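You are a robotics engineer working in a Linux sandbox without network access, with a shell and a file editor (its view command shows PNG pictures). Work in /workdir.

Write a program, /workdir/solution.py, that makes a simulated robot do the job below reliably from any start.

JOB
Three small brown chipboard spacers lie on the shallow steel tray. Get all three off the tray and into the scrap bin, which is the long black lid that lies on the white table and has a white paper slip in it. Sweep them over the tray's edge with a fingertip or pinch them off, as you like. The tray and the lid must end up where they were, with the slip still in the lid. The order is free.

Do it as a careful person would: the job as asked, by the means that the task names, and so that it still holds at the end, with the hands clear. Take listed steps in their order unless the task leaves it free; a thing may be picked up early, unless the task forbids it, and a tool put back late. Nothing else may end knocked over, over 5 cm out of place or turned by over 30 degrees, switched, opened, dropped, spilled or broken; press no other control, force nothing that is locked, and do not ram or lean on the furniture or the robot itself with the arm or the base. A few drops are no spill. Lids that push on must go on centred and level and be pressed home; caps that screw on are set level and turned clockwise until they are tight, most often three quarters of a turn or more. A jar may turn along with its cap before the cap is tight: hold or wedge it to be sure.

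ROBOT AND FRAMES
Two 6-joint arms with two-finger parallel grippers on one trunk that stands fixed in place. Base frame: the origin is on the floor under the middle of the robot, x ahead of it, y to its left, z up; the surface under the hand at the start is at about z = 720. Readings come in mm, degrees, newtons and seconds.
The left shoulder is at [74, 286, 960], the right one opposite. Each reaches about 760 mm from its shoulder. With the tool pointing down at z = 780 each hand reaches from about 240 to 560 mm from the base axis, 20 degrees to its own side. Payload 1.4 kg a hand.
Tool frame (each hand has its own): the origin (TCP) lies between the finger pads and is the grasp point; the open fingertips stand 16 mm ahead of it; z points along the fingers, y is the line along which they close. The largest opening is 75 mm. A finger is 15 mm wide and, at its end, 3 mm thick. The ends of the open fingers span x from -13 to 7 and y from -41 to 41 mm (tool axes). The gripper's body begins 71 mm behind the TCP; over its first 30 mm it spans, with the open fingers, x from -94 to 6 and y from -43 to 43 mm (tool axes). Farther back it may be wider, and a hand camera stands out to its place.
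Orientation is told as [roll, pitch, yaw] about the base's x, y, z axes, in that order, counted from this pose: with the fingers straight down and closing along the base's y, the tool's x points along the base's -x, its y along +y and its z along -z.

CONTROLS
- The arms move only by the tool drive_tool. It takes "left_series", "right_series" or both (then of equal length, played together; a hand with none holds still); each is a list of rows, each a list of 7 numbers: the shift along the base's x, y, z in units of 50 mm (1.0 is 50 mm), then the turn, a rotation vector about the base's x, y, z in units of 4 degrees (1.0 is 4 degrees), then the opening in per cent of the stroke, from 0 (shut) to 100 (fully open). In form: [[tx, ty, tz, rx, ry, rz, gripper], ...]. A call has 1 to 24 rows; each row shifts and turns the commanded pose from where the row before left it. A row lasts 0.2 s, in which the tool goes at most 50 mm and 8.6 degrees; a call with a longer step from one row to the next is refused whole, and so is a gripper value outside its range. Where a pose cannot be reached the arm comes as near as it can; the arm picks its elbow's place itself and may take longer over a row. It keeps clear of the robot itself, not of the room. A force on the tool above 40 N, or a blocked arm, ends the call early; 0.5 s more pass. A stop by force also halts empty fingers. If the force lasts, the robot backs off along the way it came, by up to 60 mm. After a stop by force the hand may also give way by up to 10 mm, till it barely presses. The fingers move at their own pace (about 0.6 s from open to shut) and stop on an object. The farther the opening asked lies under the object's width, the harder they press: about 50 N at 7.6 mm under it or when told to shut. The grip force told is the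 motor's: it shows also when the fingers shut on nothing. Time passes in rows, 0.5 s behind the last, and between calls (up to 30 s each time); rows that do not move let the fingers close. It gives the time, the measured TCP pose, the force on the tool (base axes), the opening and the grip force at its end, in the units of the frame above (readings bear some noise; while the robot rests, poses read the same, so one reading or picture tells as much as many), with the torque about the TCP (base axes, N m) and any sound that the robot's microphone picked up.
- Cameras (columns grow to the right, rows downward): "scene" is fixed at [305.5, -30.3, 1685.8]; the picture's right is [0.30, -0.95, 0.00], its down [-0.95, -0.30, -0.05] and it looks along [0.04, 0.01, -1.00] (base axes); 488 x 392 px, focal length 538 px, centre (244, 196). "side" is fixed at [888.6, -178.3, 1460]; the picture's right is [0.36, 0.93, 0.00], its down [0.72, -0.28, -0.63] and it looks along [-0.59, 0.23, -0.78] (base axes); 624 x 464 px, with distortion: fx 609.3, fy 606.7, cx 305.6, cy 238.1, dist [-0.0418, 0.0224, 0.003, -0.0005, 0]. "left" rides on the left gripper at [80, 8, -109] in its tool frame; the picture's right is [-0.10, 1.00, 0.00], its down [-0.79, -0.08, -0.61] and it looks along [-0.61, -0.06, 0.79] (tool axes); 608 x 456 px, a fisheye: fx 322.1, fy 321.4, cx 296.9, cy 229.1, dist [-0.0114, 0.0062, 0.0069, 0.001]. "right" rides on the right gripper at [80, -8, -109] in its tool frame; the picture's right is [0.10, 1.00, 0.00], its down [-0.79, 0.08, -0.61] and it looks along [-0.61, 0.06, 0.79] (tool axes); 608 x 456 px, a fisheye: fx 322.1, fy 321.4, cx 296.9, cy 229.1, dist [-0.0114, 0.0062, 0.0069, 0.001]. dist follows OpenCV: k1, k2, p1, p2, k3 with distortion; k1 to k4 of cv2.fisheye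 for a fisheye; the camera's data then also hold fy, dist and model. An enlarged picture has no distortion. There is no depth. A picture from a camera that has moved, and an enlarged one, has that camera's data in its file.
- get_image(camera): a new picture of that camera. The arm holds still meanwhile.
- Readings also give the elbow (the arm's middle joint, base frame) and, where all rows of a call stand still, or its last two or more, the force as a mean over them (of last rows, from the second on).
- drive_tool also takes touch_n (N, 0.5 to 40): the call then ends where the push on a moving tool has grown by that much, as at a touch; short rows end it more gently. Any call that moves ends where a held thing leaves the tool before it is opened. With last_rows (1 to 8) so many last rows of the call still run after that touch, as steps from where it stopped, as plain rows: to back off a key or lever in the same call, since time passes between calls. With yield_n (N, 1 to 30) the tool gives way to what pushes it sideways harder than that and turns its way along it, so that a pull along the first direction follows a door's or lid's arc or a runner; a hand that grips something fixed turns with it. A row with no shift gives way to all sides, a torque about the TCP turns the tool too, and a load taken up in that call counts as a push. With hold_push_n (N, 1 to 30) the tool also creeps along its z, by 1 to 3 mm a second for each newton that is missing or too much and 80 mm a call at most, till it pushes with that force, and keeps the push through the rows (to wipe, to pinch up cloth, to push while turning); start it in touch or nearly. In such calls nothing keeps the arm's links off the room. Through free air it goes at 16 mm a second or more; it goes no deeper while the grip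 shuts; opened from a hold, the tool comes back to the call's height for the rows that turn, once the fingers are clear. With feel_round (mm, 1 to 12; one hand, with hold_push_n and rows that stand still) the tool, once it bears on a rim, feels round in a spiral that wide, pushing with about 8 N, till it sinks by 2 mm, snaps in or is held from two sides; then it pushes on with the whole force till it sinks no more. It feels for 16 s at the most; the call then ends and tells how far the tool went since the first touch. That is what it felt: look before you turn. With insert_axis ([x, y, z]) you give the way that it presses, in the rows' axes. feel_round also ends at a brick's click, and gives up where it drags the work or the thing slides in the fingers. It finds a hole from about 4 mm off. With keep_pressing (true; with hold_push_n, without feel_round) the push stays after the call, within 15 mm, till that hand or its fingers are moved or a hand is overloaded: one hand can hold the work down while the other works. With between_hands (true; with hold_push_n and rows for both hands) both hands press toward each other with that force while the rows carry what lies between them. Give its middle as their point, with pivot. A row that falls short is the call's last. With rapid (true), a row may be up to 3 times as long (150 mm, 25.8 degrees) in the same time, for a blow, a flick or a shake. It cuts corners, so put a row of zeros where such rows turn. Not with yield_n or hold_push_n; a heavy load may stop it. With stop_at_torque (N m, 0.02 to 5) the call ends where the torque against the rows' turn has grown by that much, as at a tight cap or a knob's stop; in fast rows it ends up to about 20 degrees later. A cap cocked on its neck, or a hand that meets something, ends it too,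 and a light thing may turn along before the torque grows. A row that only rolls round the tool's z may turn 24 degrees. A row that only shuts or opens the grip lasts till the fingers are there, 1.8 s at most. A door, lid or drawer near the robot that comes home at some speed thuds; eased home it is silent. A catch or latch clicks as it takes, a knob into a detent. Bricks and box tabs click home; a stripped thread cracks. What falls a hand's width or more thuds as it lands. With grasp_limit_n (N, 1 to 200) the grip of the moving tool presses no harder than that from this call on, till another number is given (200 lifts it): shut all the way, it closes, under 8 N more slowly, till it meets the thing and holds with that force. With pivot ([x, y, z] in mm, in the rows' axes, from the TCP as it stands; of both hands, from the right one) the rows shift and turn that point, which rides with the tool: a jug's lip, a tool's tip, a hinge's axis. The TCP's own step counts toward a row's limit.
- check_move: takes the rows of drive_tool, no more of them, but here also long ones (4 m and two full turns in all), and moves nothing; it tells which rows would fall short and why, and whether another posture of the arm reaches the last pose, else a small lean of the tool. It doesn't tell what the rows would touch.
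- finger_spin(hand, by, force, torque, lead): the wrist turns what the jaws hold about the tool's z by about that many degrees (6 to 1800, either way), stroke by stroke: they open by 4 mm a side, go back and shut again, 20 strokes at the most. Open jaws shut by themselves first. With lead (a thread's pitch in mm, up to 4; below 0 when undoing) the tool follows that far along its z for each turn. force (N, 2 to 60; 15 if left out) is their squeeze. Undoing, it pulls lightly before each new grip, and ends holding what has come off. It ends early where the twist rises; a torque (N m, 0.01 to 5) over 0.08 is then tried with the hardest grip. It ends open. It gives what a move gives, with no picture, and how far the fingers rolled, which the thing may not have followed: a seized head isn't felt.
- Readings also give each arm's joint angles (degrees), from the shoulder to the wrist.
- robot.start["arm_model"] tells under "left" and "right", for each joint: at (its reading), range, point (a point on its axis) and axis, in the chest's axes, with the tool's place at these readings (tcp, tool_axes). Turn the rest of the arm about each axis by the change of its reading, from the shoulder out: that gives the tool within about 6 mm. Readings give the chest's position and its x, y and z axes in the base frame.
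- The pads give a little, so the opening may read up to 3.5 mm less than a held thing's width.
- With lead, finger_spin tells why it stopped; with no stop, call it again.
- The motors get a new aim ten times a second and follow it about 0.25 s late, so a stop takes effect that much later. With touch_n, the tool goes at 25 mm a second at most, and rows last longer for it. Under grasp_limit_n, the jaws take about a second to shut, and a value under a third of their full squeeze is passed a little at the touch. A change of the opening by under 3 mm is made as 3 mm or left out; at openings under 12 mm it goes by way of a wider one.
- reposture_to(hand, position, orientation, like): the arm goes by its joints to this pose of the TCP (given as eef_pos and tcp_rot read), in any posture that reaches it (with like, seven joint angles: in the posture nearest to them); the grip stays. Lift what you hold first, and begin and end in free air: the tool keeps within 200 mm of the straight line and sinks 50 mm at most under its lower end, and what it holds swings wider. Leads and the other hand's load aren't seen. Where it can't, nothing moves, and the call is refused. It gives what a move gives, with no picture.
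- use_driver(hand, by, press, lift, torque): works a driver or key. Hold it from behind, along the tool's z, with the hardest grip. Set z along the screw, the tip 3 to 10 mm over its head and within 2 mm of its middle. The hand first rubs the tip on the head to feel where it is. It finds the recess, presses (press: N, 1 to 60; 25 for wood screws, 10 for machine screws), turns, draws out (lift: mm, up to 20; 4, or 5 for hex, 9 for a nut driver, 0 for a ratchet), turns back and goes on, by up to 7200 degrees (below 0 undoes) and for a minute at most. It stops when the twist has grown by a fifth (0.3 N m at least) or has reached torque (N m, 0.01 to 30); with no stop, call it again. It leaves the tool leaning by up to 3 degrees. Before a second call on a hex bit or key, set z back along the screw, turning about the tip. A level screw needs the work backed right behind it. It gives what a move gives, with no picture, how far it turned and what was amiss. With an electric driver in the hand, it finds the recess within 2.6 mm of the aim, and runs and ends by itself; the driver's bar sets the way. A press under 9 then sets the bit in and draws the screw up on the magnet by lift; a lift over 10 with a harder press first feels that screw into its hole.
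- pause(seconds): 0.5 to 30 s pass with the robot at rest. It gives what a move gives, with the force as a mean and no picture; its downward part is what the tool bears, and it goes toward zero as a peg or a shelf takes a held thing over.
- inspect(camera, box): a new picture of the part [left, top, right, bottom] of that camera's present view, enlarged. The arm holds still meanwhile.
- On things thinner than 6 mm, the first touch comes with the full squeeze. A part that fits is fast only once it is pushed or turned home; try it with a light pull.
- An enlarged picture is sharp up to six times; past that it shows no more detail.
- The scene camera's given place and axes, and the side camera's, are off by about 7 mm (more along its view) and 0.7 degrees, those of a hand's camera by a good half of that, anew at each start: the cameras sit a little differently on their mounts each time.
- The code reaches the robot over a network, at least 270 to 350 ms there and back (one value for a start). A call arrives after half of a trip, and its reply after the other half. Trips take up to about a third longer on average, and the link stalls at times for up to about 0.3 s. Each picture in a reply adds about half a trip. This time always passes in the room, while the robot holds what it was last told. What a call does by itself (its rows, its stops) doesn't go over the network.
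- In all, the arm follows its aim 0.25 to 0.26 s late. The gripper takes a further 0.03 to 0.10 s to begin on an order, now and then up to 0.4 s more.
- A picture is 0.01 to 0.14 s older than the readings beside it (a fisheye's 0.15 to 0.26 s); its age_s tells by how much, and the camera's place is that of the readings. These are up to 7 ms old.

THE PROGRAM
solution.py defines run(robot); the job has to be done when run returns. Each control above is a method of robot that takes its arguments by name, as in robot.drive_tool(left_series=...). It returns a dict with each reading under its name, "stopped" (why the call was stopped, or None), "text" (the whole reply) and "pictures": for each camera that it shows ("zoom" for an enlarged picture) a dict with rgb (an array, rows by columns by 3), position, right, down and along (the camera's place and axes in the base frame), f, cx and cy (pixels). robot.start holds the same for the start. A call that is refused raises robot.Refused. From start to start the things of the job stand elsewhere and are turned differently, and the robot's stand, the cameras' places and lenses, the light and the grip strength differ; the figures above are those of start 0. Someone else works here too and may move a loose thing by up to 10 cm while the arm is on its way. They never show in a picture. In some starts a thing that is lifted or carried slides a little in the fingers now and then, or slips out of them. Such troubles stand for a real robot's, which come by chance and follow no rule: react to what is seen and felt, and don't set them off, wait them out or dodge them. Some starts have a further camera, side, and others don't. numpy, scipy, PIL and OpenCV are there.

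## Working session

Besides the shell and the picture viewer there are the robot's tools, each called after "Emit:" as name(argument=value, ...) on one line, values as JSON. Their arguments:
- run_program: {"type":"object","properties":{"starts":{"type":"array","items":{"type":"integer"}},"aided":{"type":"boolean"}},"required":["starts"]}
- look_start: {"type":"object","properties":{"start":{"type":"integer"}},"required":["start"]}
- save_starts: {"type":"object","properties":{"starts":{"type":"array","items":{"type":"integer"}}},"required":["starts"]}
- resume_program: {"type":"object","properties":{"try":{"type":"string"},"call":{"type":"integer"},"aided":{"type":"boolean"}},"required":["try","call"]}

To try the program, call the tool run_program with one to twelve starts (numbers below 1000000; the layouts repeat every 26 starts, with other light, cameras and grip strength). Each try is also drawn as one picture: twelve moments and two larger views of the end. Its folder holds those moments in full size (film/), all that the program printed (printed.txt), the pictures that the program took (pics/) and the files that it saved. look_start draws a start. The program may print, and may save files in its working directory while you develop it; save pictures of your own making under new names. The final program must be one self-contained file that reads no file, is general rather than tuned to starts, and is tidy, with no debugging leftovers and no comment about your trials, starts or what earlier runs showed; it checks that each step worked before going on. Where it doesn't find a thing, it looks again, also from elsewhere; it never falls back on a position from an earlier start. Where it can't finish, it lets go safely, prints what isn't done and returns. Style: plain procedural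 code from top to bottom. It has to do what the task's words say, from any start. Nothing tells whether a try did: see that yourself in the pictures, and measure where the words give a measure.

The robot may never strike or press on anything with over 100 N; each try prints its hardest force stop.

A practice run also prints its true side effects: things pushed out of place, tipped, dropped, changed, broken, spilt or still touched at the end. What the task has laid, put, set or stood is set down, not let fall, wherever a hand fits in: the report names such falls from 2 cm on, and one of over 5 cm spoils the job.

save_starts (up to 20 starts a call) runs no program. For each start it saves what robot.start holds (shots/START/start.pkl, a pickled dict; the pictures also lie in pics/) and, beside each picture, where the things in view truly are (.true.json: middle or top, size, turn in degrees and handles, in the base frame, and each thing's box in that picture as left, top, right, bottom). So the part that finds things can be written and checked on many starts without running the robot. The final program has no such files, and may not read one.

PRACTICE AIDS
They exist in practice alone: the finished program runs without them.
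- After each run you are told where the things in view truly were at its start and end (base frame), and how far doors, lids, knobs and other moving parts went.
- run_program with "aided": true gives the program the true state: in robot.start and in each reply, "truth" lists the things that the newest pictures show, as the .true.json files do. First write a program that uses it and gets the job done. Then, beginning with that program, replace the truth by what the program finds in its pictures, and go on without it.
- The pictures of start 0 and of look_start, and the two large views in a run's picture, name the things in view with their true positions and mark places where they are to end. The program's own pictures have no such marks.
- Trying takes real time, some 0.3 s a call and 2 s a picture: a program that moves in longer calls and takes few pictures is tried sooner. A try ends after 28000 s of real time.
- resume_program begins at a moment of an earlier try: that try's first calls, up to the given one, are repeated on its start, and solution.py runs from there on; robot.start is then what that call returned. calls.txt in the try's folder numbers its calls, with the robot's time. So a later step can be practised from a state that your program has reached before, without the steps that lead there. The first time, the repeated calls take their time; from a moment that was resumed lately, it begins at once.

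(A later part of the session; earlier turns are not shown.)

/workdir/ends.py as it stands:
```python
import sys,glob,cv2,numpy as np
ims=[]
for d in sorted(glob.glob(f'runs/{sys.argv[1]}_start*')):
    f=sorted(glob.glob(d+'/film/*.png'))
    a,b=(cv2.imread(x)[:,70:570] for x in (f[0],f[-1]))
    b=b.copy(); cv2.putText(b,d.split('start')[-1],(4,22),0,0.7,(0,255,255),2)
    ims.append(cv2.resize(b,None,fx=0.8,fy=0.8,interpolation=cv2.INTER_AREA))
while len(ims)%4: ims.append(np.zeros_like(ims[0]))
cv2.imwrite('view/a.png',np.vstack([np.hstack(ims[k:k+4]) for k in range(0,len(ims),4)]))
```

View /workdir/view/a.png

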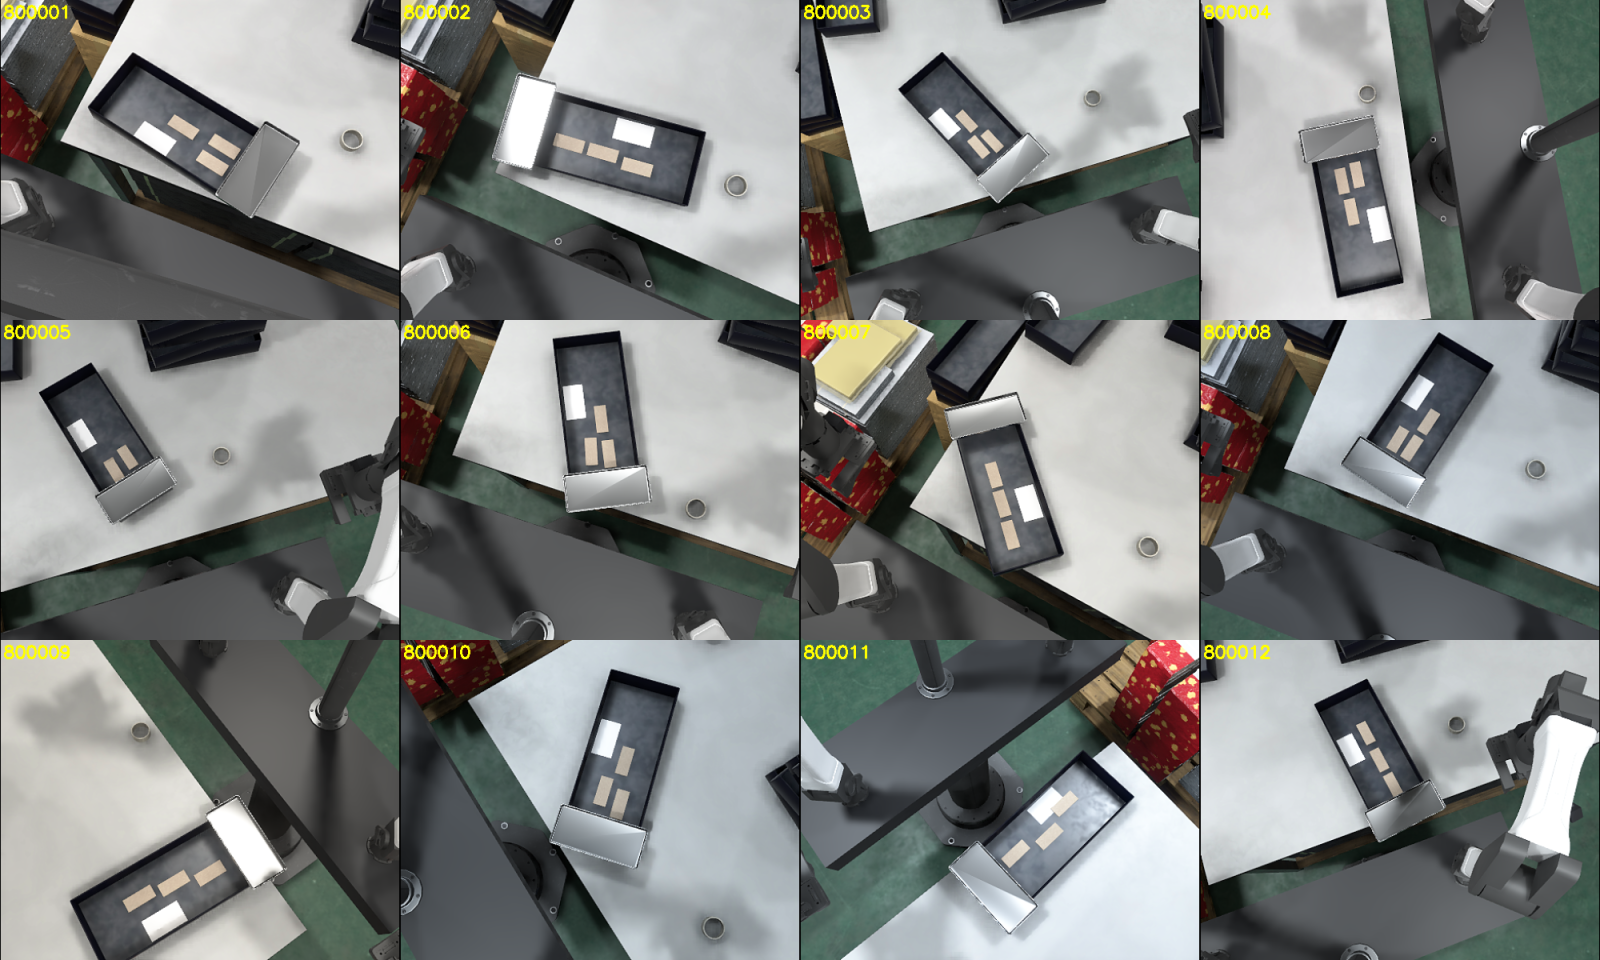

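Emit:
run_program(starts=[800013,800014,800015,800016,800017,800018,800019,800020,800021,800022,800023,800024])

```text
start 800013: the program ran to its end; ended at 167 s after 94 calls; force stops 0; side effects: none; picture: runs/040_start800013/film.png
truly, at the start (base frame, mm): chipboard offcut middle [467.0, -115.0, 782.0], turned -165.0 degrees; long black lid middle [363.0, 38.0, 748.0], turned -165.0 degrees; chipboard offcut middle [409.0, -130.0, 782.0], turned -165.0 degrees; chipboard offcut middle [351.0, -146.0, 782.0], turned -165.0 degrees; empty tape core middle [315.0, -270.0, 729.0], turned 90.0 degrees; steel glue dish middle [409.0, -131.0, 783.0], turned 105.0 degrees; white paper slip middle [298.0, 85.0, 725.0], its own corners [[310.0, 135.0, 724.0], [262.0, 122.0, 724.0], [285.0, 35.0, 724.0], [334.0, 48.0, 724.0]], 100% lying open
truly, at the end (base frame, mm): chipboard offcut middle [373.0, 36.0, 726.0], turned -164.0 degrees; long black lid middle [363.0, 38.0, 748.0], turned -165.0 degrees; chipboard offcut middle [395.0, -38.0, 726.0], turned -164.0 degrees; chipboard offcut middle [370.0, 120.0, 726.0], turned -119.0 degrees; empty tape core middle [315.0, -270.0, 729.0], turned 90.0 degrees; steel glue dish middle [414.0, -130.0, 783.0], turned 105.0 degrees
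All spacers are in the lid.

start 800014: the program ran to its end; ended at 168 s after 96 calls; force stops 0; side effects: none; picture: runs/040_start800014/film.png
truly, at the start (base frame, mm): chipboard offcut middle [439.0, 339.0, 782.0], turned 1.0 degrees; long black lid middle [503.0, 166.0, 748.0], turned 1.0 degrees; chipboard offcut middle [499.0, 341.0, 782.0], turned 1.0 degrees; chipboard offcut middle [559.0, 342.0, 782.0], turned 1.0 degrees; steel glue dish middle [499.0, 341.0, 783.0], turned -89.0 degrees; empty tape core middle [450.0, -98.0, 729.0], turned 90.0 degrees; white paper slip middle [555.0, 105.0, 725.0], its own corners [[531.0, 59.0, 724.0], [581.0, 60.0, 724.0], [579.0, 150.0, 724.0], [529.0, 149.0, 724.0]], 100% lying open
truly, at the end (base frame, mm): chipboard offcut middle [484.0, 150.0, 726.0], turned 1.0 degrees; long black lid middle [503.0, 166.0, 748.0], turned 1.0 degrees; chipboard offcut middle [509.0, 235.0, 726.0], turned 1.0 degrees; chipboard offcut middle [477.0, 63.0, 726.0], turned 1.0 degrees; steel glue dish middle [501.0, 341.0, 783.0], turned -89.0 degrees
All spacers are in the lid.

start 800015: the program ran to its end; ended at 169 s after 98 calls; force stops 0; side effects: none; picture: runs/040_start800015/film.png
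truly, at the start (base frame, mm): chipboard offcut middle [267.0, 136.0, 782.0], turned 21.0 degrees; long black lid middle [386.0, -5.0, 748.0], turned 21.0 degrees; chipboard offcut middle [323.0, 158.0, 782.0], turned 21.0 degrees; chipboard offcut middle [379.0, 180.0, 782.0], turned 21.0 degrees; steel glue dish middle [323.0, 158.0, 783.0], turned -69.0 degrees; white paper slip middle [456.0, -45.0, 725.0], its own corners [[449.0, -96.0, 724.0], [496.0, -78.0, 724.0], [463.0, 6.0, 724.0], [416.0, -12.0, 724.0]], 100% lying open; empty tape core middle [312.0, -320.0, 729.0], turned 90.0 degrees
truly, at the end (base frame, mm): chipboard offcut middle [377.0, -15.0, 726.0], turned 21.0 degrees; long black lid middle [386.0, -5.0, 748.0], turned 21.0 degrees; chipboard offcut middle [348.0, 63.0, 726.0], turned 22.0 degrees; chipboard offcut middle [402.0, -101.0, 726.0], turned 21.0 degrees; empty tape core middle [312.0, -320.0, 729.0], turned 90.0 degrees; steel glue dish middle [329.0, 161.0, 783.0], turned -69.0 degrees
All spacers are in the lid.

start 800016: the program ran to its end; ended at 155 s after 91 calls; force stops 0; side effects: none; picture: runs/040_start800016/film.png
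truly, at the start (base frame, mm): chipboard offcut middle [273.0, 91.0, 782.0], turned 69.0 degrees; long black lid middle [458.0, 84.0, 748.0], turned 69.0 degrees; chipboard offcut middle [295.0, 147.0, 782.0], turned 69.0 degrees; chipboard offcut middle [316.0, 203.0, 782.0], turned 69.0 degrees; steel glue dish middle [295.0, 147.0, 783.0], turned -21.0 degrees; empty tape core middle [353.0, -270.0, 729.0], turned 90.0 degrees; white paper slip middle [535.0, 109.0, 725.0], its own corners [[568.0, 70.0, 724.0], [585.0, 116.0, 724.0], [501.0, 149.0, 724.0], [484.0, 102.0, 724.0]], 100% lying open
truly, at the end (base frame, mm): chipboard offcut middle [433.0, 122.0, 726.0], turned 66.0 degrees; long black lid middle [458.0, 84.0, 748.0], turned 69.0 degrees; chipboard offcut middle [382.0, 104.0, 726.0], turned 63.0 degrees; chipboard offcut middle [466.0, 70.0, 726.0], turned 70.0 degrees; empty tape core middle [353.0, -270.0, 729.0], turned 90.0 degrees; steel glue dish middle [292.0, 145.0, 783.0], turned -21.0 degrees
All spacers are in the lid.

start 800017: the program ran to its end; ended at 160 s after 94 calls; force stops 0; side effects: none; picture: runs/040_start800017/film.png
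truly, at the start (base frame, mm): chipboard offcut middle [280.0, -51.0, 782.0], turned 102.0 degrees; long black lid middle [439.0, 43.0, 748.0], turned 102.0 degrees; chipboard offcut middle [268.0, 7.0, 782.0], turned 102.0 degrees; chipboard offcut middle [256.0, 66.0, 782.0], turned 102.0 degrees; steel glue dish middle [268.0, 7.0, 783.0], turned 12.0 degrees; empty tape core middle [450.0, -215.0, 729.0], turned 90.0 degrees; white paper slip middle [490.0, 106.0, 725.0], its own corners [[539.0, 90.0, 724.0], [529.0, 139.0, 724.0], [441.0, 121.0, 724.0], [451.0, 72.0, 724.0]], 100% lying open
truly, at the end (base frame, mm): chipboard offcut middle [362.0, 7.0, 726.0], turned 101.0 degrees; long black lid middle [439.0, 43.0, 748.0], turned 102.0 degrees; chipboard offcut middle [351.0, 48.0, 726.0], turned 102.0 degrees; chipboard offcut middle [450.0, 31.0, 726.0], turned 101.0 degrees
All spacers are in the lid.

start 800018: the program ran to its end; ended at 163 s after 92 calls; force stops 0; side effects: none; picture: runs/040_start800018/film.png
truly, at the start (base frame, mm): chipboard offcut middle [265.0, 155.0, 782.0], turned 90.0 degrees; long black lid middle [440.0, 213.0, 748.0], turned 90.0 degrees; chipboard offcut middle [265.0, 215.0, 782.0], turned 90.0 degrees; chipboard offcut middle [266.0, 275.0, 782.0], turned 90.0 degrees; steel glue dish middle [265.0, 215.0, 783.0], turned 0.0 degrees; empty tape core middle [335.0, -220.0, 729.0], turned 90.0 degrees; white paper slip middle [503.0, 263.0, 725.0], its own corners [[548.0, 238.0, 724.0], [548.0, 288.0, 724.0], [458.0, 289.0, 724.0], [458.0, 239.0, 724.0]], 100% lying open
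truly, at the end (base frame, mm): chipboard offcut middle [454.0, 198.0, 726.0], turned 89.0 degrees; long black lid middle [440.0, 213.0, 748.0], turned 90.0 degrees; chipboard offcut middle [365.0, 200.0, 726.0], turned 89.0 degrees; chipboard offcut middle [536.0, 186.0, 726.0], turned 90.0 degrees; steel glue dish middle [263.0, 213.0, 783.0], turned -1.0 degrees; empty tape core middle [335.0, -220.0, 729.0], turned 90.0 degrees
All spacers are in the lid.

start 800019: the program ran to its end; ended at 160 s after 90 calls; force stops 0; side effects: none; picture: runs/040_start800019/film.png
truly, at the start (base frame, mm): chipboard offcut middle [304.0, 70.0, 782.0], turned 26.0 degrees; long black lid middle [435.0, -60.0, 748.0], turned 26.0 degrees; chipboard offcut middle [358.0, 97.0, 782.0], turned 26.0 degrees; chipboard offcut middle [412.0, 123.0, 782.0], turned 26.0 degrees; steel glue dish middle [358.0, 97.0, 783.0], turned -64.0 degrees; white paper slip middle [508.0, -94.0, 725.0], its own corners [[506.0, -145.0, 724.0], [550.0, -123.0, 724.0], [511.0, -42.0, 724.0], [466.0, -64.0, 724.0]], 100% lying open
truly, at the end (base frame, mm): chipboard offcut middle [417.0, -75.0, 726.0], turned 26.0 degrees; long black lid middle [435.0, -60.0, 748.0], turned 26.0 degrees; chipboard offcut middle [381.0, 4.0, 726.0], turned 24.0 degrees; chipboard offcut middle [423.0, 20.0, 726.0], turned 26.0 degrees; empty tape core middle [450.0, -414.0, 729.0], turned 90.0 degrees
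All spacers are in the lid.

start 800020: the program ran to its end; ended at 173 s after 100 calls; force stops 0; side effects: none; picture: runs/040_start800020/film.png
truly, at the start (base frame, mm): chipboard offcut middle [545.0, -140.0, 782.0], turned -176.0 degrees; long black lid middle [473.0, 30.0, 748.0], turned -176.0 degrees; chipboard offcut middle [485.0, -144.0, 782.0], turned -176.0 degrees; chipboard offcut middle [426.0, -149.0, 782.0], turned -176.0 degrees; steel glue dish middle [485.0, -144.0, 783.0], turned 94.0 degrees; white paper slip middle [418.0, 89.0, 725.0], its own corners [[440.0, 135.0, 724.0], [390.0, 132.0, 724.0], [396.0, 42.0, 724.0], [446.0, 46.0, 724.0]], 100% lying open; empty tape core middle [450.0, -438.0, 729.0], turned 90.0 degrees
truly, at the end (base frame, mm): chipboard offcut middle [475.0, 42.0, 726.0], turned -176.0 degrees; long black lid middle [473.0, 30.0, 748.0], turned -176.0 degrees; chipboard offcut middle [451.0, -37.0, 726.0], turned -178.0 degrees; chipboard offcut middle [494.0, -39.0, 726.0], turned -176.0 degrees; empty tape core middle [450.0, -438.0, 729.0], turned 90.0 degrees
All spacers are in the lid.

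start 800021: the program ran to its end; ended at 173 s after 99 calls; force stops 0; side effects: none; picture: runs/040_start800021/film.png
truly, at the start (base frame, mm): chipboard offcut middle [356.0, 263.0, 782.0], turned 3.0 degrees; long black lid middle [425.0, 92.0, 748.0], turned 3.0 degrees; chipboard offcut middle [416.0, 266.0, 782.0], turned 3.0 degrees; chipboard offcut middle [475.0, 270.0, 782.0], turned 3.0 degrees; steel glue dish middle [416.0, 267.0, 783.0], turned -87.0 degrees; white paper slip middle [479.0, 32.0, 725.0], its own corners [[457.0, -14.0, 724.0], [506.0, -11.0, 724.0], [502.0, 79.0, 724.0], [452.0, 76.0, 724.0]], 100% lying open; empty tape core middle [355.0, -320.0, 729.0], turned 90.0 degrees
truly, at the end (base frame, mm): chipboard offcut middle [444.0, 7.0, 726.0], turned 3.0 degrees; long black lid middle [425.0, 92.0, 748.0], turned 3.0 degrees; chipboard offcut middle [407.0, 171.0, 726.0], turned 4.0 degrees; chipboard offcut middle [436.0, 90.0, 726.0], turned 3.0 degrees; empty tape core middle [355.0, -320.0, 729.0], turned 90.0 degrees; steel glue dish middle [416.0, 267.0, 783.0], turned -87.0 degrees
All spacers are in the lid.

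start 800022: the program ran to its end; ended at 177 s after 99 calls; force stops 0; side effects: none; picture: runs/040_start800022/film.png
truly, at the start (base frame, mm): chipboard offcut middle [563.0, -202.0, 782.0], turned -158.0 degrees; long black lid middle [441.0, -63.0, 748.0], turned -158.0 degrees; chipboard offcut middle [507.0, -225.0, 782.0], turned -158.0 degrees; chipboard offcut middle [452.0, -247.0, 782.0], turned -158.0 degrees; white paper slip middle [370.0, -24.0, 725.0], its own corners [[376.0, 27.0, 724.0], [330.0, 8.0, 724.0], [364.0, -75.0, 724.0], [410.0, -57.0, 724.0]], 100% lying open; steel glue dish middle [507.0, -225.0, 783.0], turned 112.0 degrees; empty tape core middle [500.0, -385.0, 729.0], turned 90.0 degrees
truly, at the end (base frame, mm): chipboard offcut middle [446.0, -58.0, 726.0], turned -158.0 degrees; long black lid middle [441.0, -63.0, 748.0], turned -158.0 degrees; chipboard offcut middle [453.0, -144.0, 726.0], turned -158.0 degrees; chipboard offcut middle [416.0, 17.0, 726.0], turned -158.0 degrees; empty tape core middle [500.0, -385.0, 729.0], turned 90.0 degrees; steel glue dish middle [511.0, -224.0, 783.0], turned 112.0 degrees
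All spacers are in the lid.

start 800023: the program ran to its end; ended at 156 s after 88 calls; force stops 0; side effects: none; picture: runs/040_start800023/film.png
truly, at the start (base frame, mm): chipboard offcut middle [318.0, 31.0, 782.0], turned 89.0 degrees; long black lid middle [494.0, 86.0, 748.0], turned 89.0 degrees; chipboard offcut middle [319.0, 91.0, 782.0], turned 89.0 degrees; chipboard offcut middle [321.0, 151.0, 782.0], turned 89.0 degrees; steel glue dish middle [319.0, 91.0, 783.0], turned -1.0 degrees; white paper slip middle [558.0, 135.0, 725.0], its own corners [[602.0, 109.0, 724.0], [603.0, 159.0, 724.0], [513.0, 161.0, 724.0], [512.0, 112.0, 724.0]], 100% lying open; empty tape core middle [450.0, -366.0, 729.0], turned 90.0 degrees
truly, at the end (base frame, mm): chipboard offcut middle [503.0, 75.0, 726.0], turned 88.0 degrees; long black lid middle [494.0, 86.0, 748.0], turned 89.0 degrees; chipboard offcut middle [406.0, 70.0, 726.0], turned 79.0 degrees; chipboard offcut middle [424.0, 112.0, 726.0], turned 88.0 degrees; empty tape core middle [450.0, -366.0, 729.0], turned 90.0 degrees
A spacer has slipped out of the fingers.
That move didn't work: looking again.
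All spacers are in the lid.

start 800024: the program ran to its end; ended at 175 s after 94 calls; force stops 0; side effects: none; picture: runs/040_start800024/film.png
truly, at the start (base frame, mm): chipboard offcut middle [407.0, 59.0, 782.0], turned -20.0 degrees; long black lid middle [403.0, -126.0, 748.0], turned -20.0 degrees; chipboard offcut middle [463.0, 38.0, 782.0], turned -20.0 degrees; chipboard offcut middle [520.0, 17.0, 782.0], turned -20.0 degrees; white paper slip middle [429.0, -202.0, 725.0], its own corners [[390.0, -236.0, 724.0], [437.0, -253.0, 724.0], [468.0, -169.0, 724.0], [421.0, -151.0, 724.0]], 100% lying open; steel glue dish middle [463.0, 38.0, 783.0], turned -110.0 degrees; empty tape core middle [450.0, -413.0, 729.0], turned 90.0 degrees
truly, at the end (base frame, mm): chipboard offcut middle [403.0, -59.0, 726.0], turned -20.0 degrees; long black lid middle [403.0, -126.0, 748.0], turned -20.0 degrees; chipboard offcut middle [470.0, -35.0, 756.0], turned -79.0 degrees; chipboard offcut middle [379.0, -149.0, 726.0], turned -20.0 degrees; empty tape core middle [450.0, -413.0, 729.0], turned 90.0 degrees; white paper slip middle [429.0, -202.0, 725.0], its own corners [[390.0, -236.0, 724.0], [437.0, -253.0, 724.0], [468.0, -169.0, 724.0], [421.0, -151.0, 724.0]], 100% lying open
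A spacer has slipped out of the fingers.
That move didn't work: looking again.
A spacer leans on the tray: tipping it over.
All spacers are in the lid.
```

Emit:
run_program(starts=[800025,800026])

```text
start 800025: the program ran to its end; ended at 175 s after 95 calls; force stops 0; side effects: none; picture: runs/041_start800025/film.png
truly, at the start (base frame, mm): chipboard offcut middle [363.0, 112.0, 782.0], turned -1.0 degrees; long black lid middle [419.0, -64.0, 748.0], turned -1.0 degrees; chipboard offcut middle [423.0, 111.0, 782.0], turned -1.0 degrees; chipboard offcut middle [483.0, 110.0, 782.0], turned -1.0 degrees; steel glue dish middle [423.0, 111.0, 783.0], turned -91.0 degrees; white paper slip middle [468.0, -127.0, 725.0], its own corners [[443.0, -172.0, 724.0], [493.0, -173.0, 724.0], [494.0, -83.0, 724.0], [444.0, -82.0, 724.0]], 100% lying open
truly, at the end (base frame, mm): chipboard offcut middle [399.0, -82.0, 726.0], turned -2.0 degrees; long black lid middle [419.0, -64.0, 748.0], turned -1.0 degrees; chipboard offcut middle [401.0, -1.0, 726.0], turned 5.0 degrees; chipboard offcut middle [441.0, 16.0, 726.0], turned -1.0 degrees; empty tape core middle [450.0, -380.0, 729.0], turned 90.0 degrees
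A spacer has slipped out of the fingers.
That move didn't work: looking again.
A spacer has slipped out of the fingers.
That move didn't work: looking again.
A spacer has slipped out of the fingers.
That move didn't work: looking again.
All spacers are in the lid.

start 800026: the program ran to its end; ended at 161 s after 94 calls; force stops 0; side effects: none; picture: runs/041_start800026/film.png
truly, at the start (base frame, mm): chipboard offcut middle [471.0, 250.0, 782.0], turned -26.0 degrees; long black lid middle [449.0, 67.0, 748.0], turned -26.0 degrees; chipboard offcut middle [525.0, 224.0, 782.0], turned -26.0 degrees; chipboard offcut middle [579.0, 198.0, 782.0], turned -26.0 degrees; white paper slip middle [467.0, -11.0, 725.0], its own corners [[425.0, -41.0, 724.0], [470.0, -63.0, 724.0], [510.0, 18.0, 724.0], [465.0, 40.0, 724.0]], 100% lying open; steel glue dish middle [525.0, 224.0, 783.0], turned -116.0 degrees; empty tape core middle [450.0, -214.0, 729.0], turned 90.0 degrees
truly, at the end (base frame, mm): chipboard offcut middle [426.0, 58.0, 726.0], turned -26.0 degrees; long black lid middle [449.0, 67.0, 748.0], turned -26.0 degrees; chipboard offcut middle [463.0, 135.0, 726.0], turned -26.0 degrees; chipboard offcut middle [381.0, -11.0, 726.0], turned -26.0 degrees; empty tape core middle [450.0, -214.0, 729.0], turned 90.0 degrees
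All spacers are in the lid.
```

```bash
cd /workdir && python3 ends.py '04[01]' && cp view/a.png view/b.png; ls runs/040_start800024/pics | grep png | tr '\n' ' '; ls runs/040_start800024/film
```

```text
000_left.png 000_right.png 000_scene.png 000_side.png 004_scene.png 005_zoom.png 009_zoom.png 010_zoom.png 011_left.png 015_zoom.png 028_scene.png 029_zoom.png 034_left.png 045_scene.png 046_zoom.png 050_zoom.png 051_zoom.png 052_left.png 056_zoom.png 081_scene.png 082_zoom.png 087_zoom.png 088_zoom.png 089_right.png 093_zoom.png 115_scene.png 116_zoom.png 00_0s.png
01_16s.png
02_27s.png
03_45s.png
04_57s.png
05_71s.png
06_86s.png
07_104s.png
08_118s.png
09_139s.png
10_155s.png
11_175s.png
```

View /workdir/view/b.png

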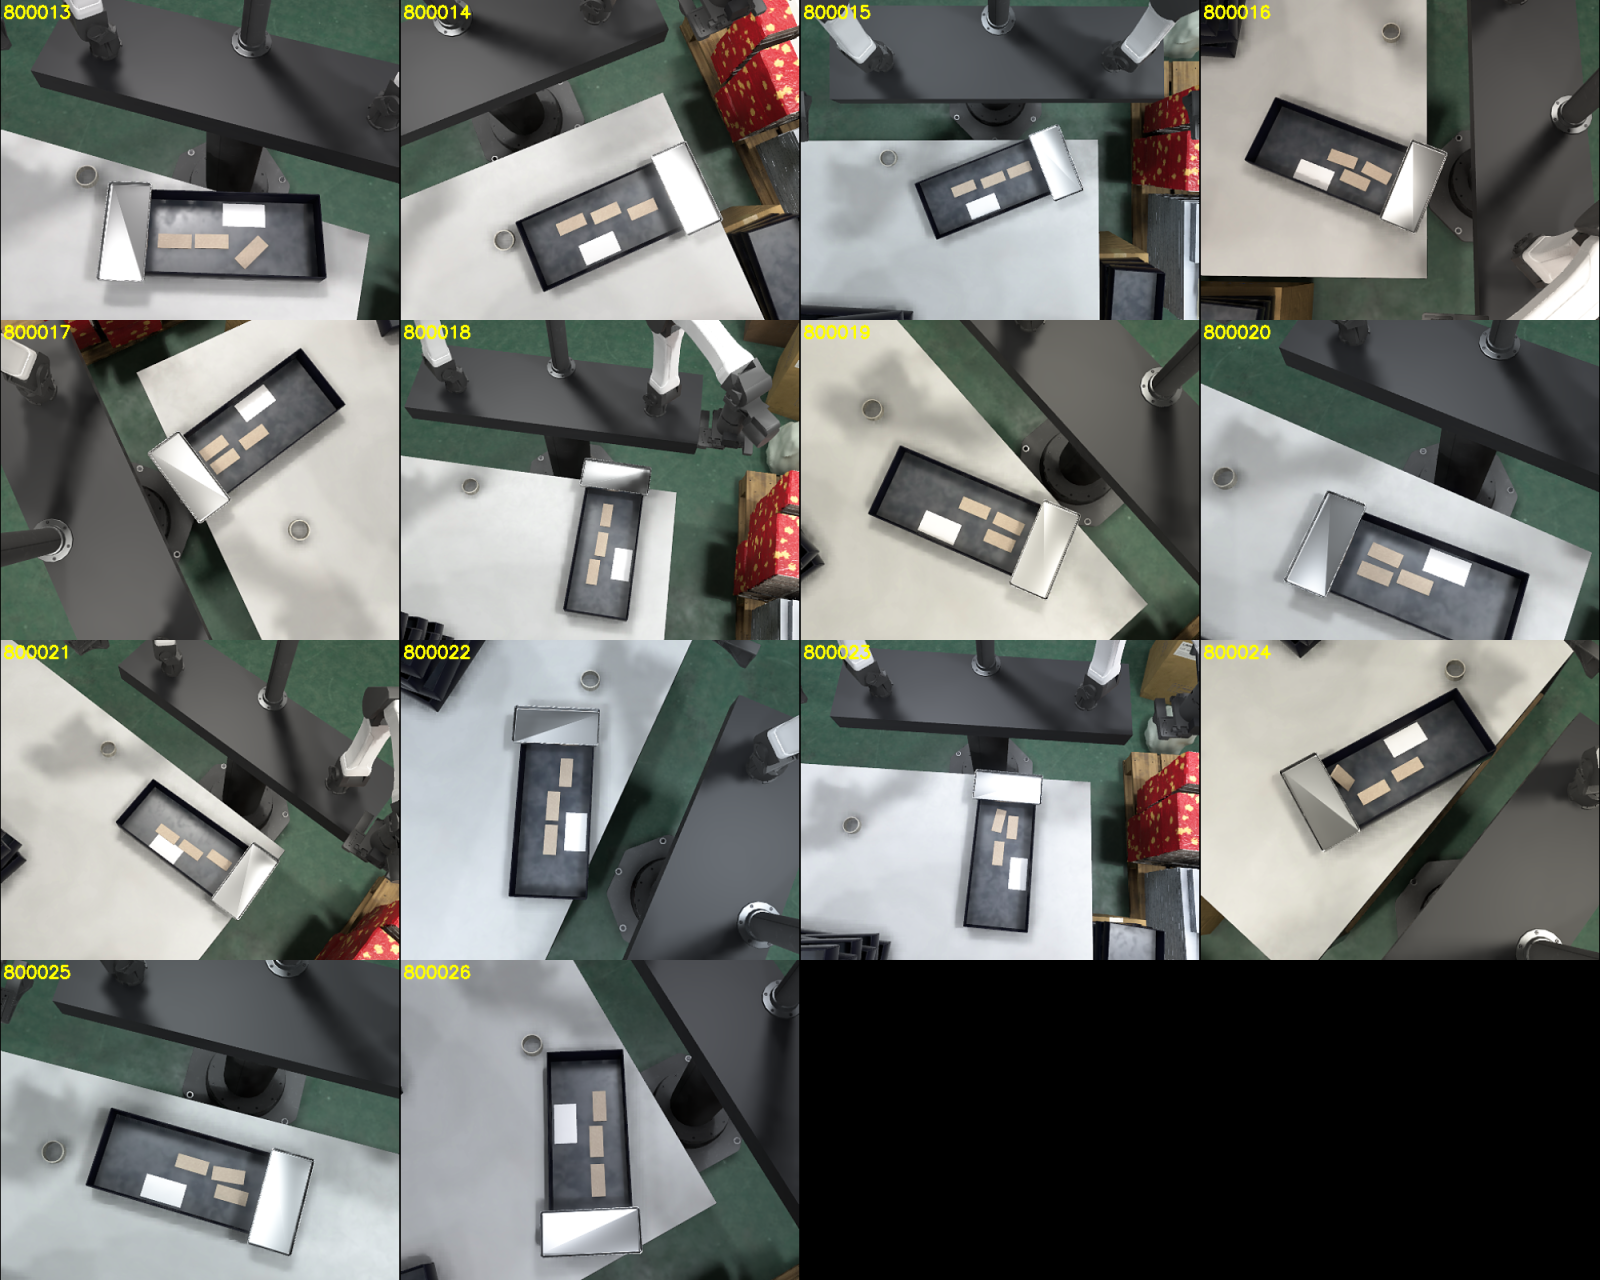

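```bash
cd /workdir && python3 - <<'E'
import cv2,numpy as np
d='runs/040_start800024/'
ims=[cv2.imread(d+p) for p in ('pics/029_zoom.png','pics/046_zoom.png','pics/116_zoom.png')]
f=cv2.imread(d+'film/11_175s.png')[110:290,150:350]
ims.append(f)
ims=[cv2.resize(i,(int(i.shape[1]*400/i.shape[0]),400),interpolation=cv2.INTER_CUBIC) for i in ims]
cv2.imwrite('view/a.png',np.hstack(ims))
E
```

```text
(no output)
```

View /workdir/view/a.png

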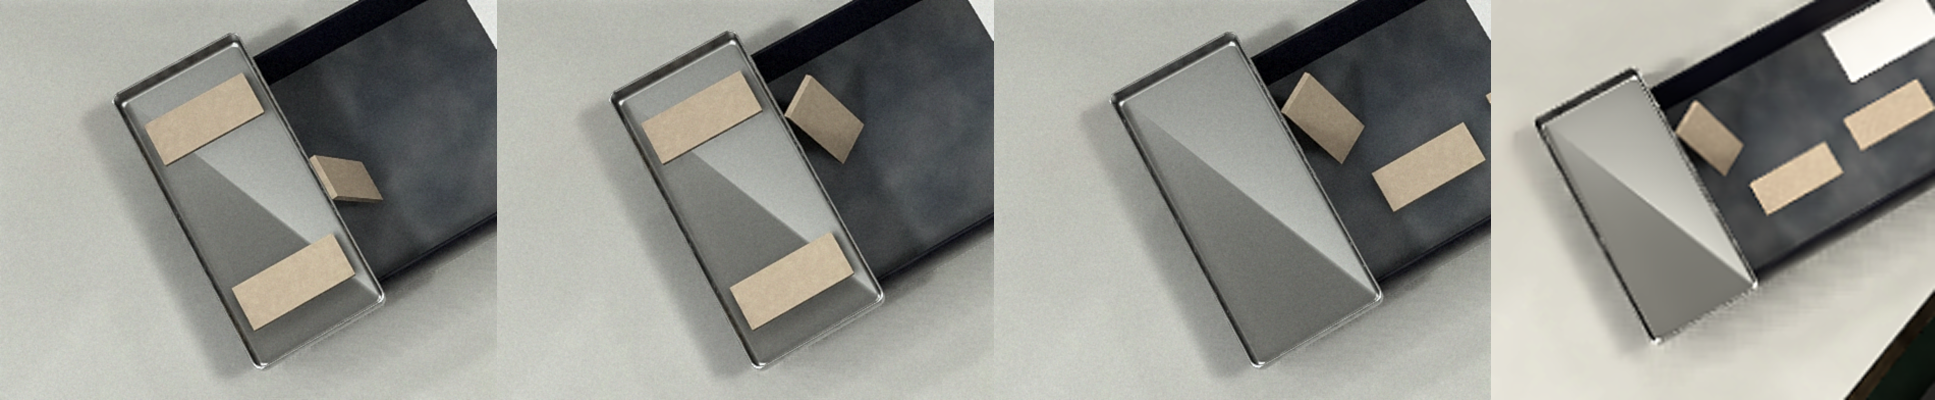

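```bash
cd /workdir && cmp solution.py runs/041_start800026/solution.py && cmp solution.py runs/039_start800001/solution.py && echo same && cp solution.py final_v4.py; grep -n -i "trial\|start [0-9]\|debug\|earlier run" solution.py; cat runs/039_start*/printed.txt runs/04[01]_start*/printed.txt | sort | uniq -c
```

```text
same
      6 A spacer has slipped out of the fingers.
      1 A spacer leans on the tray: tipping it over.
     26 All spacers are in the lid.
      6 That move didn't work: looking again.
```

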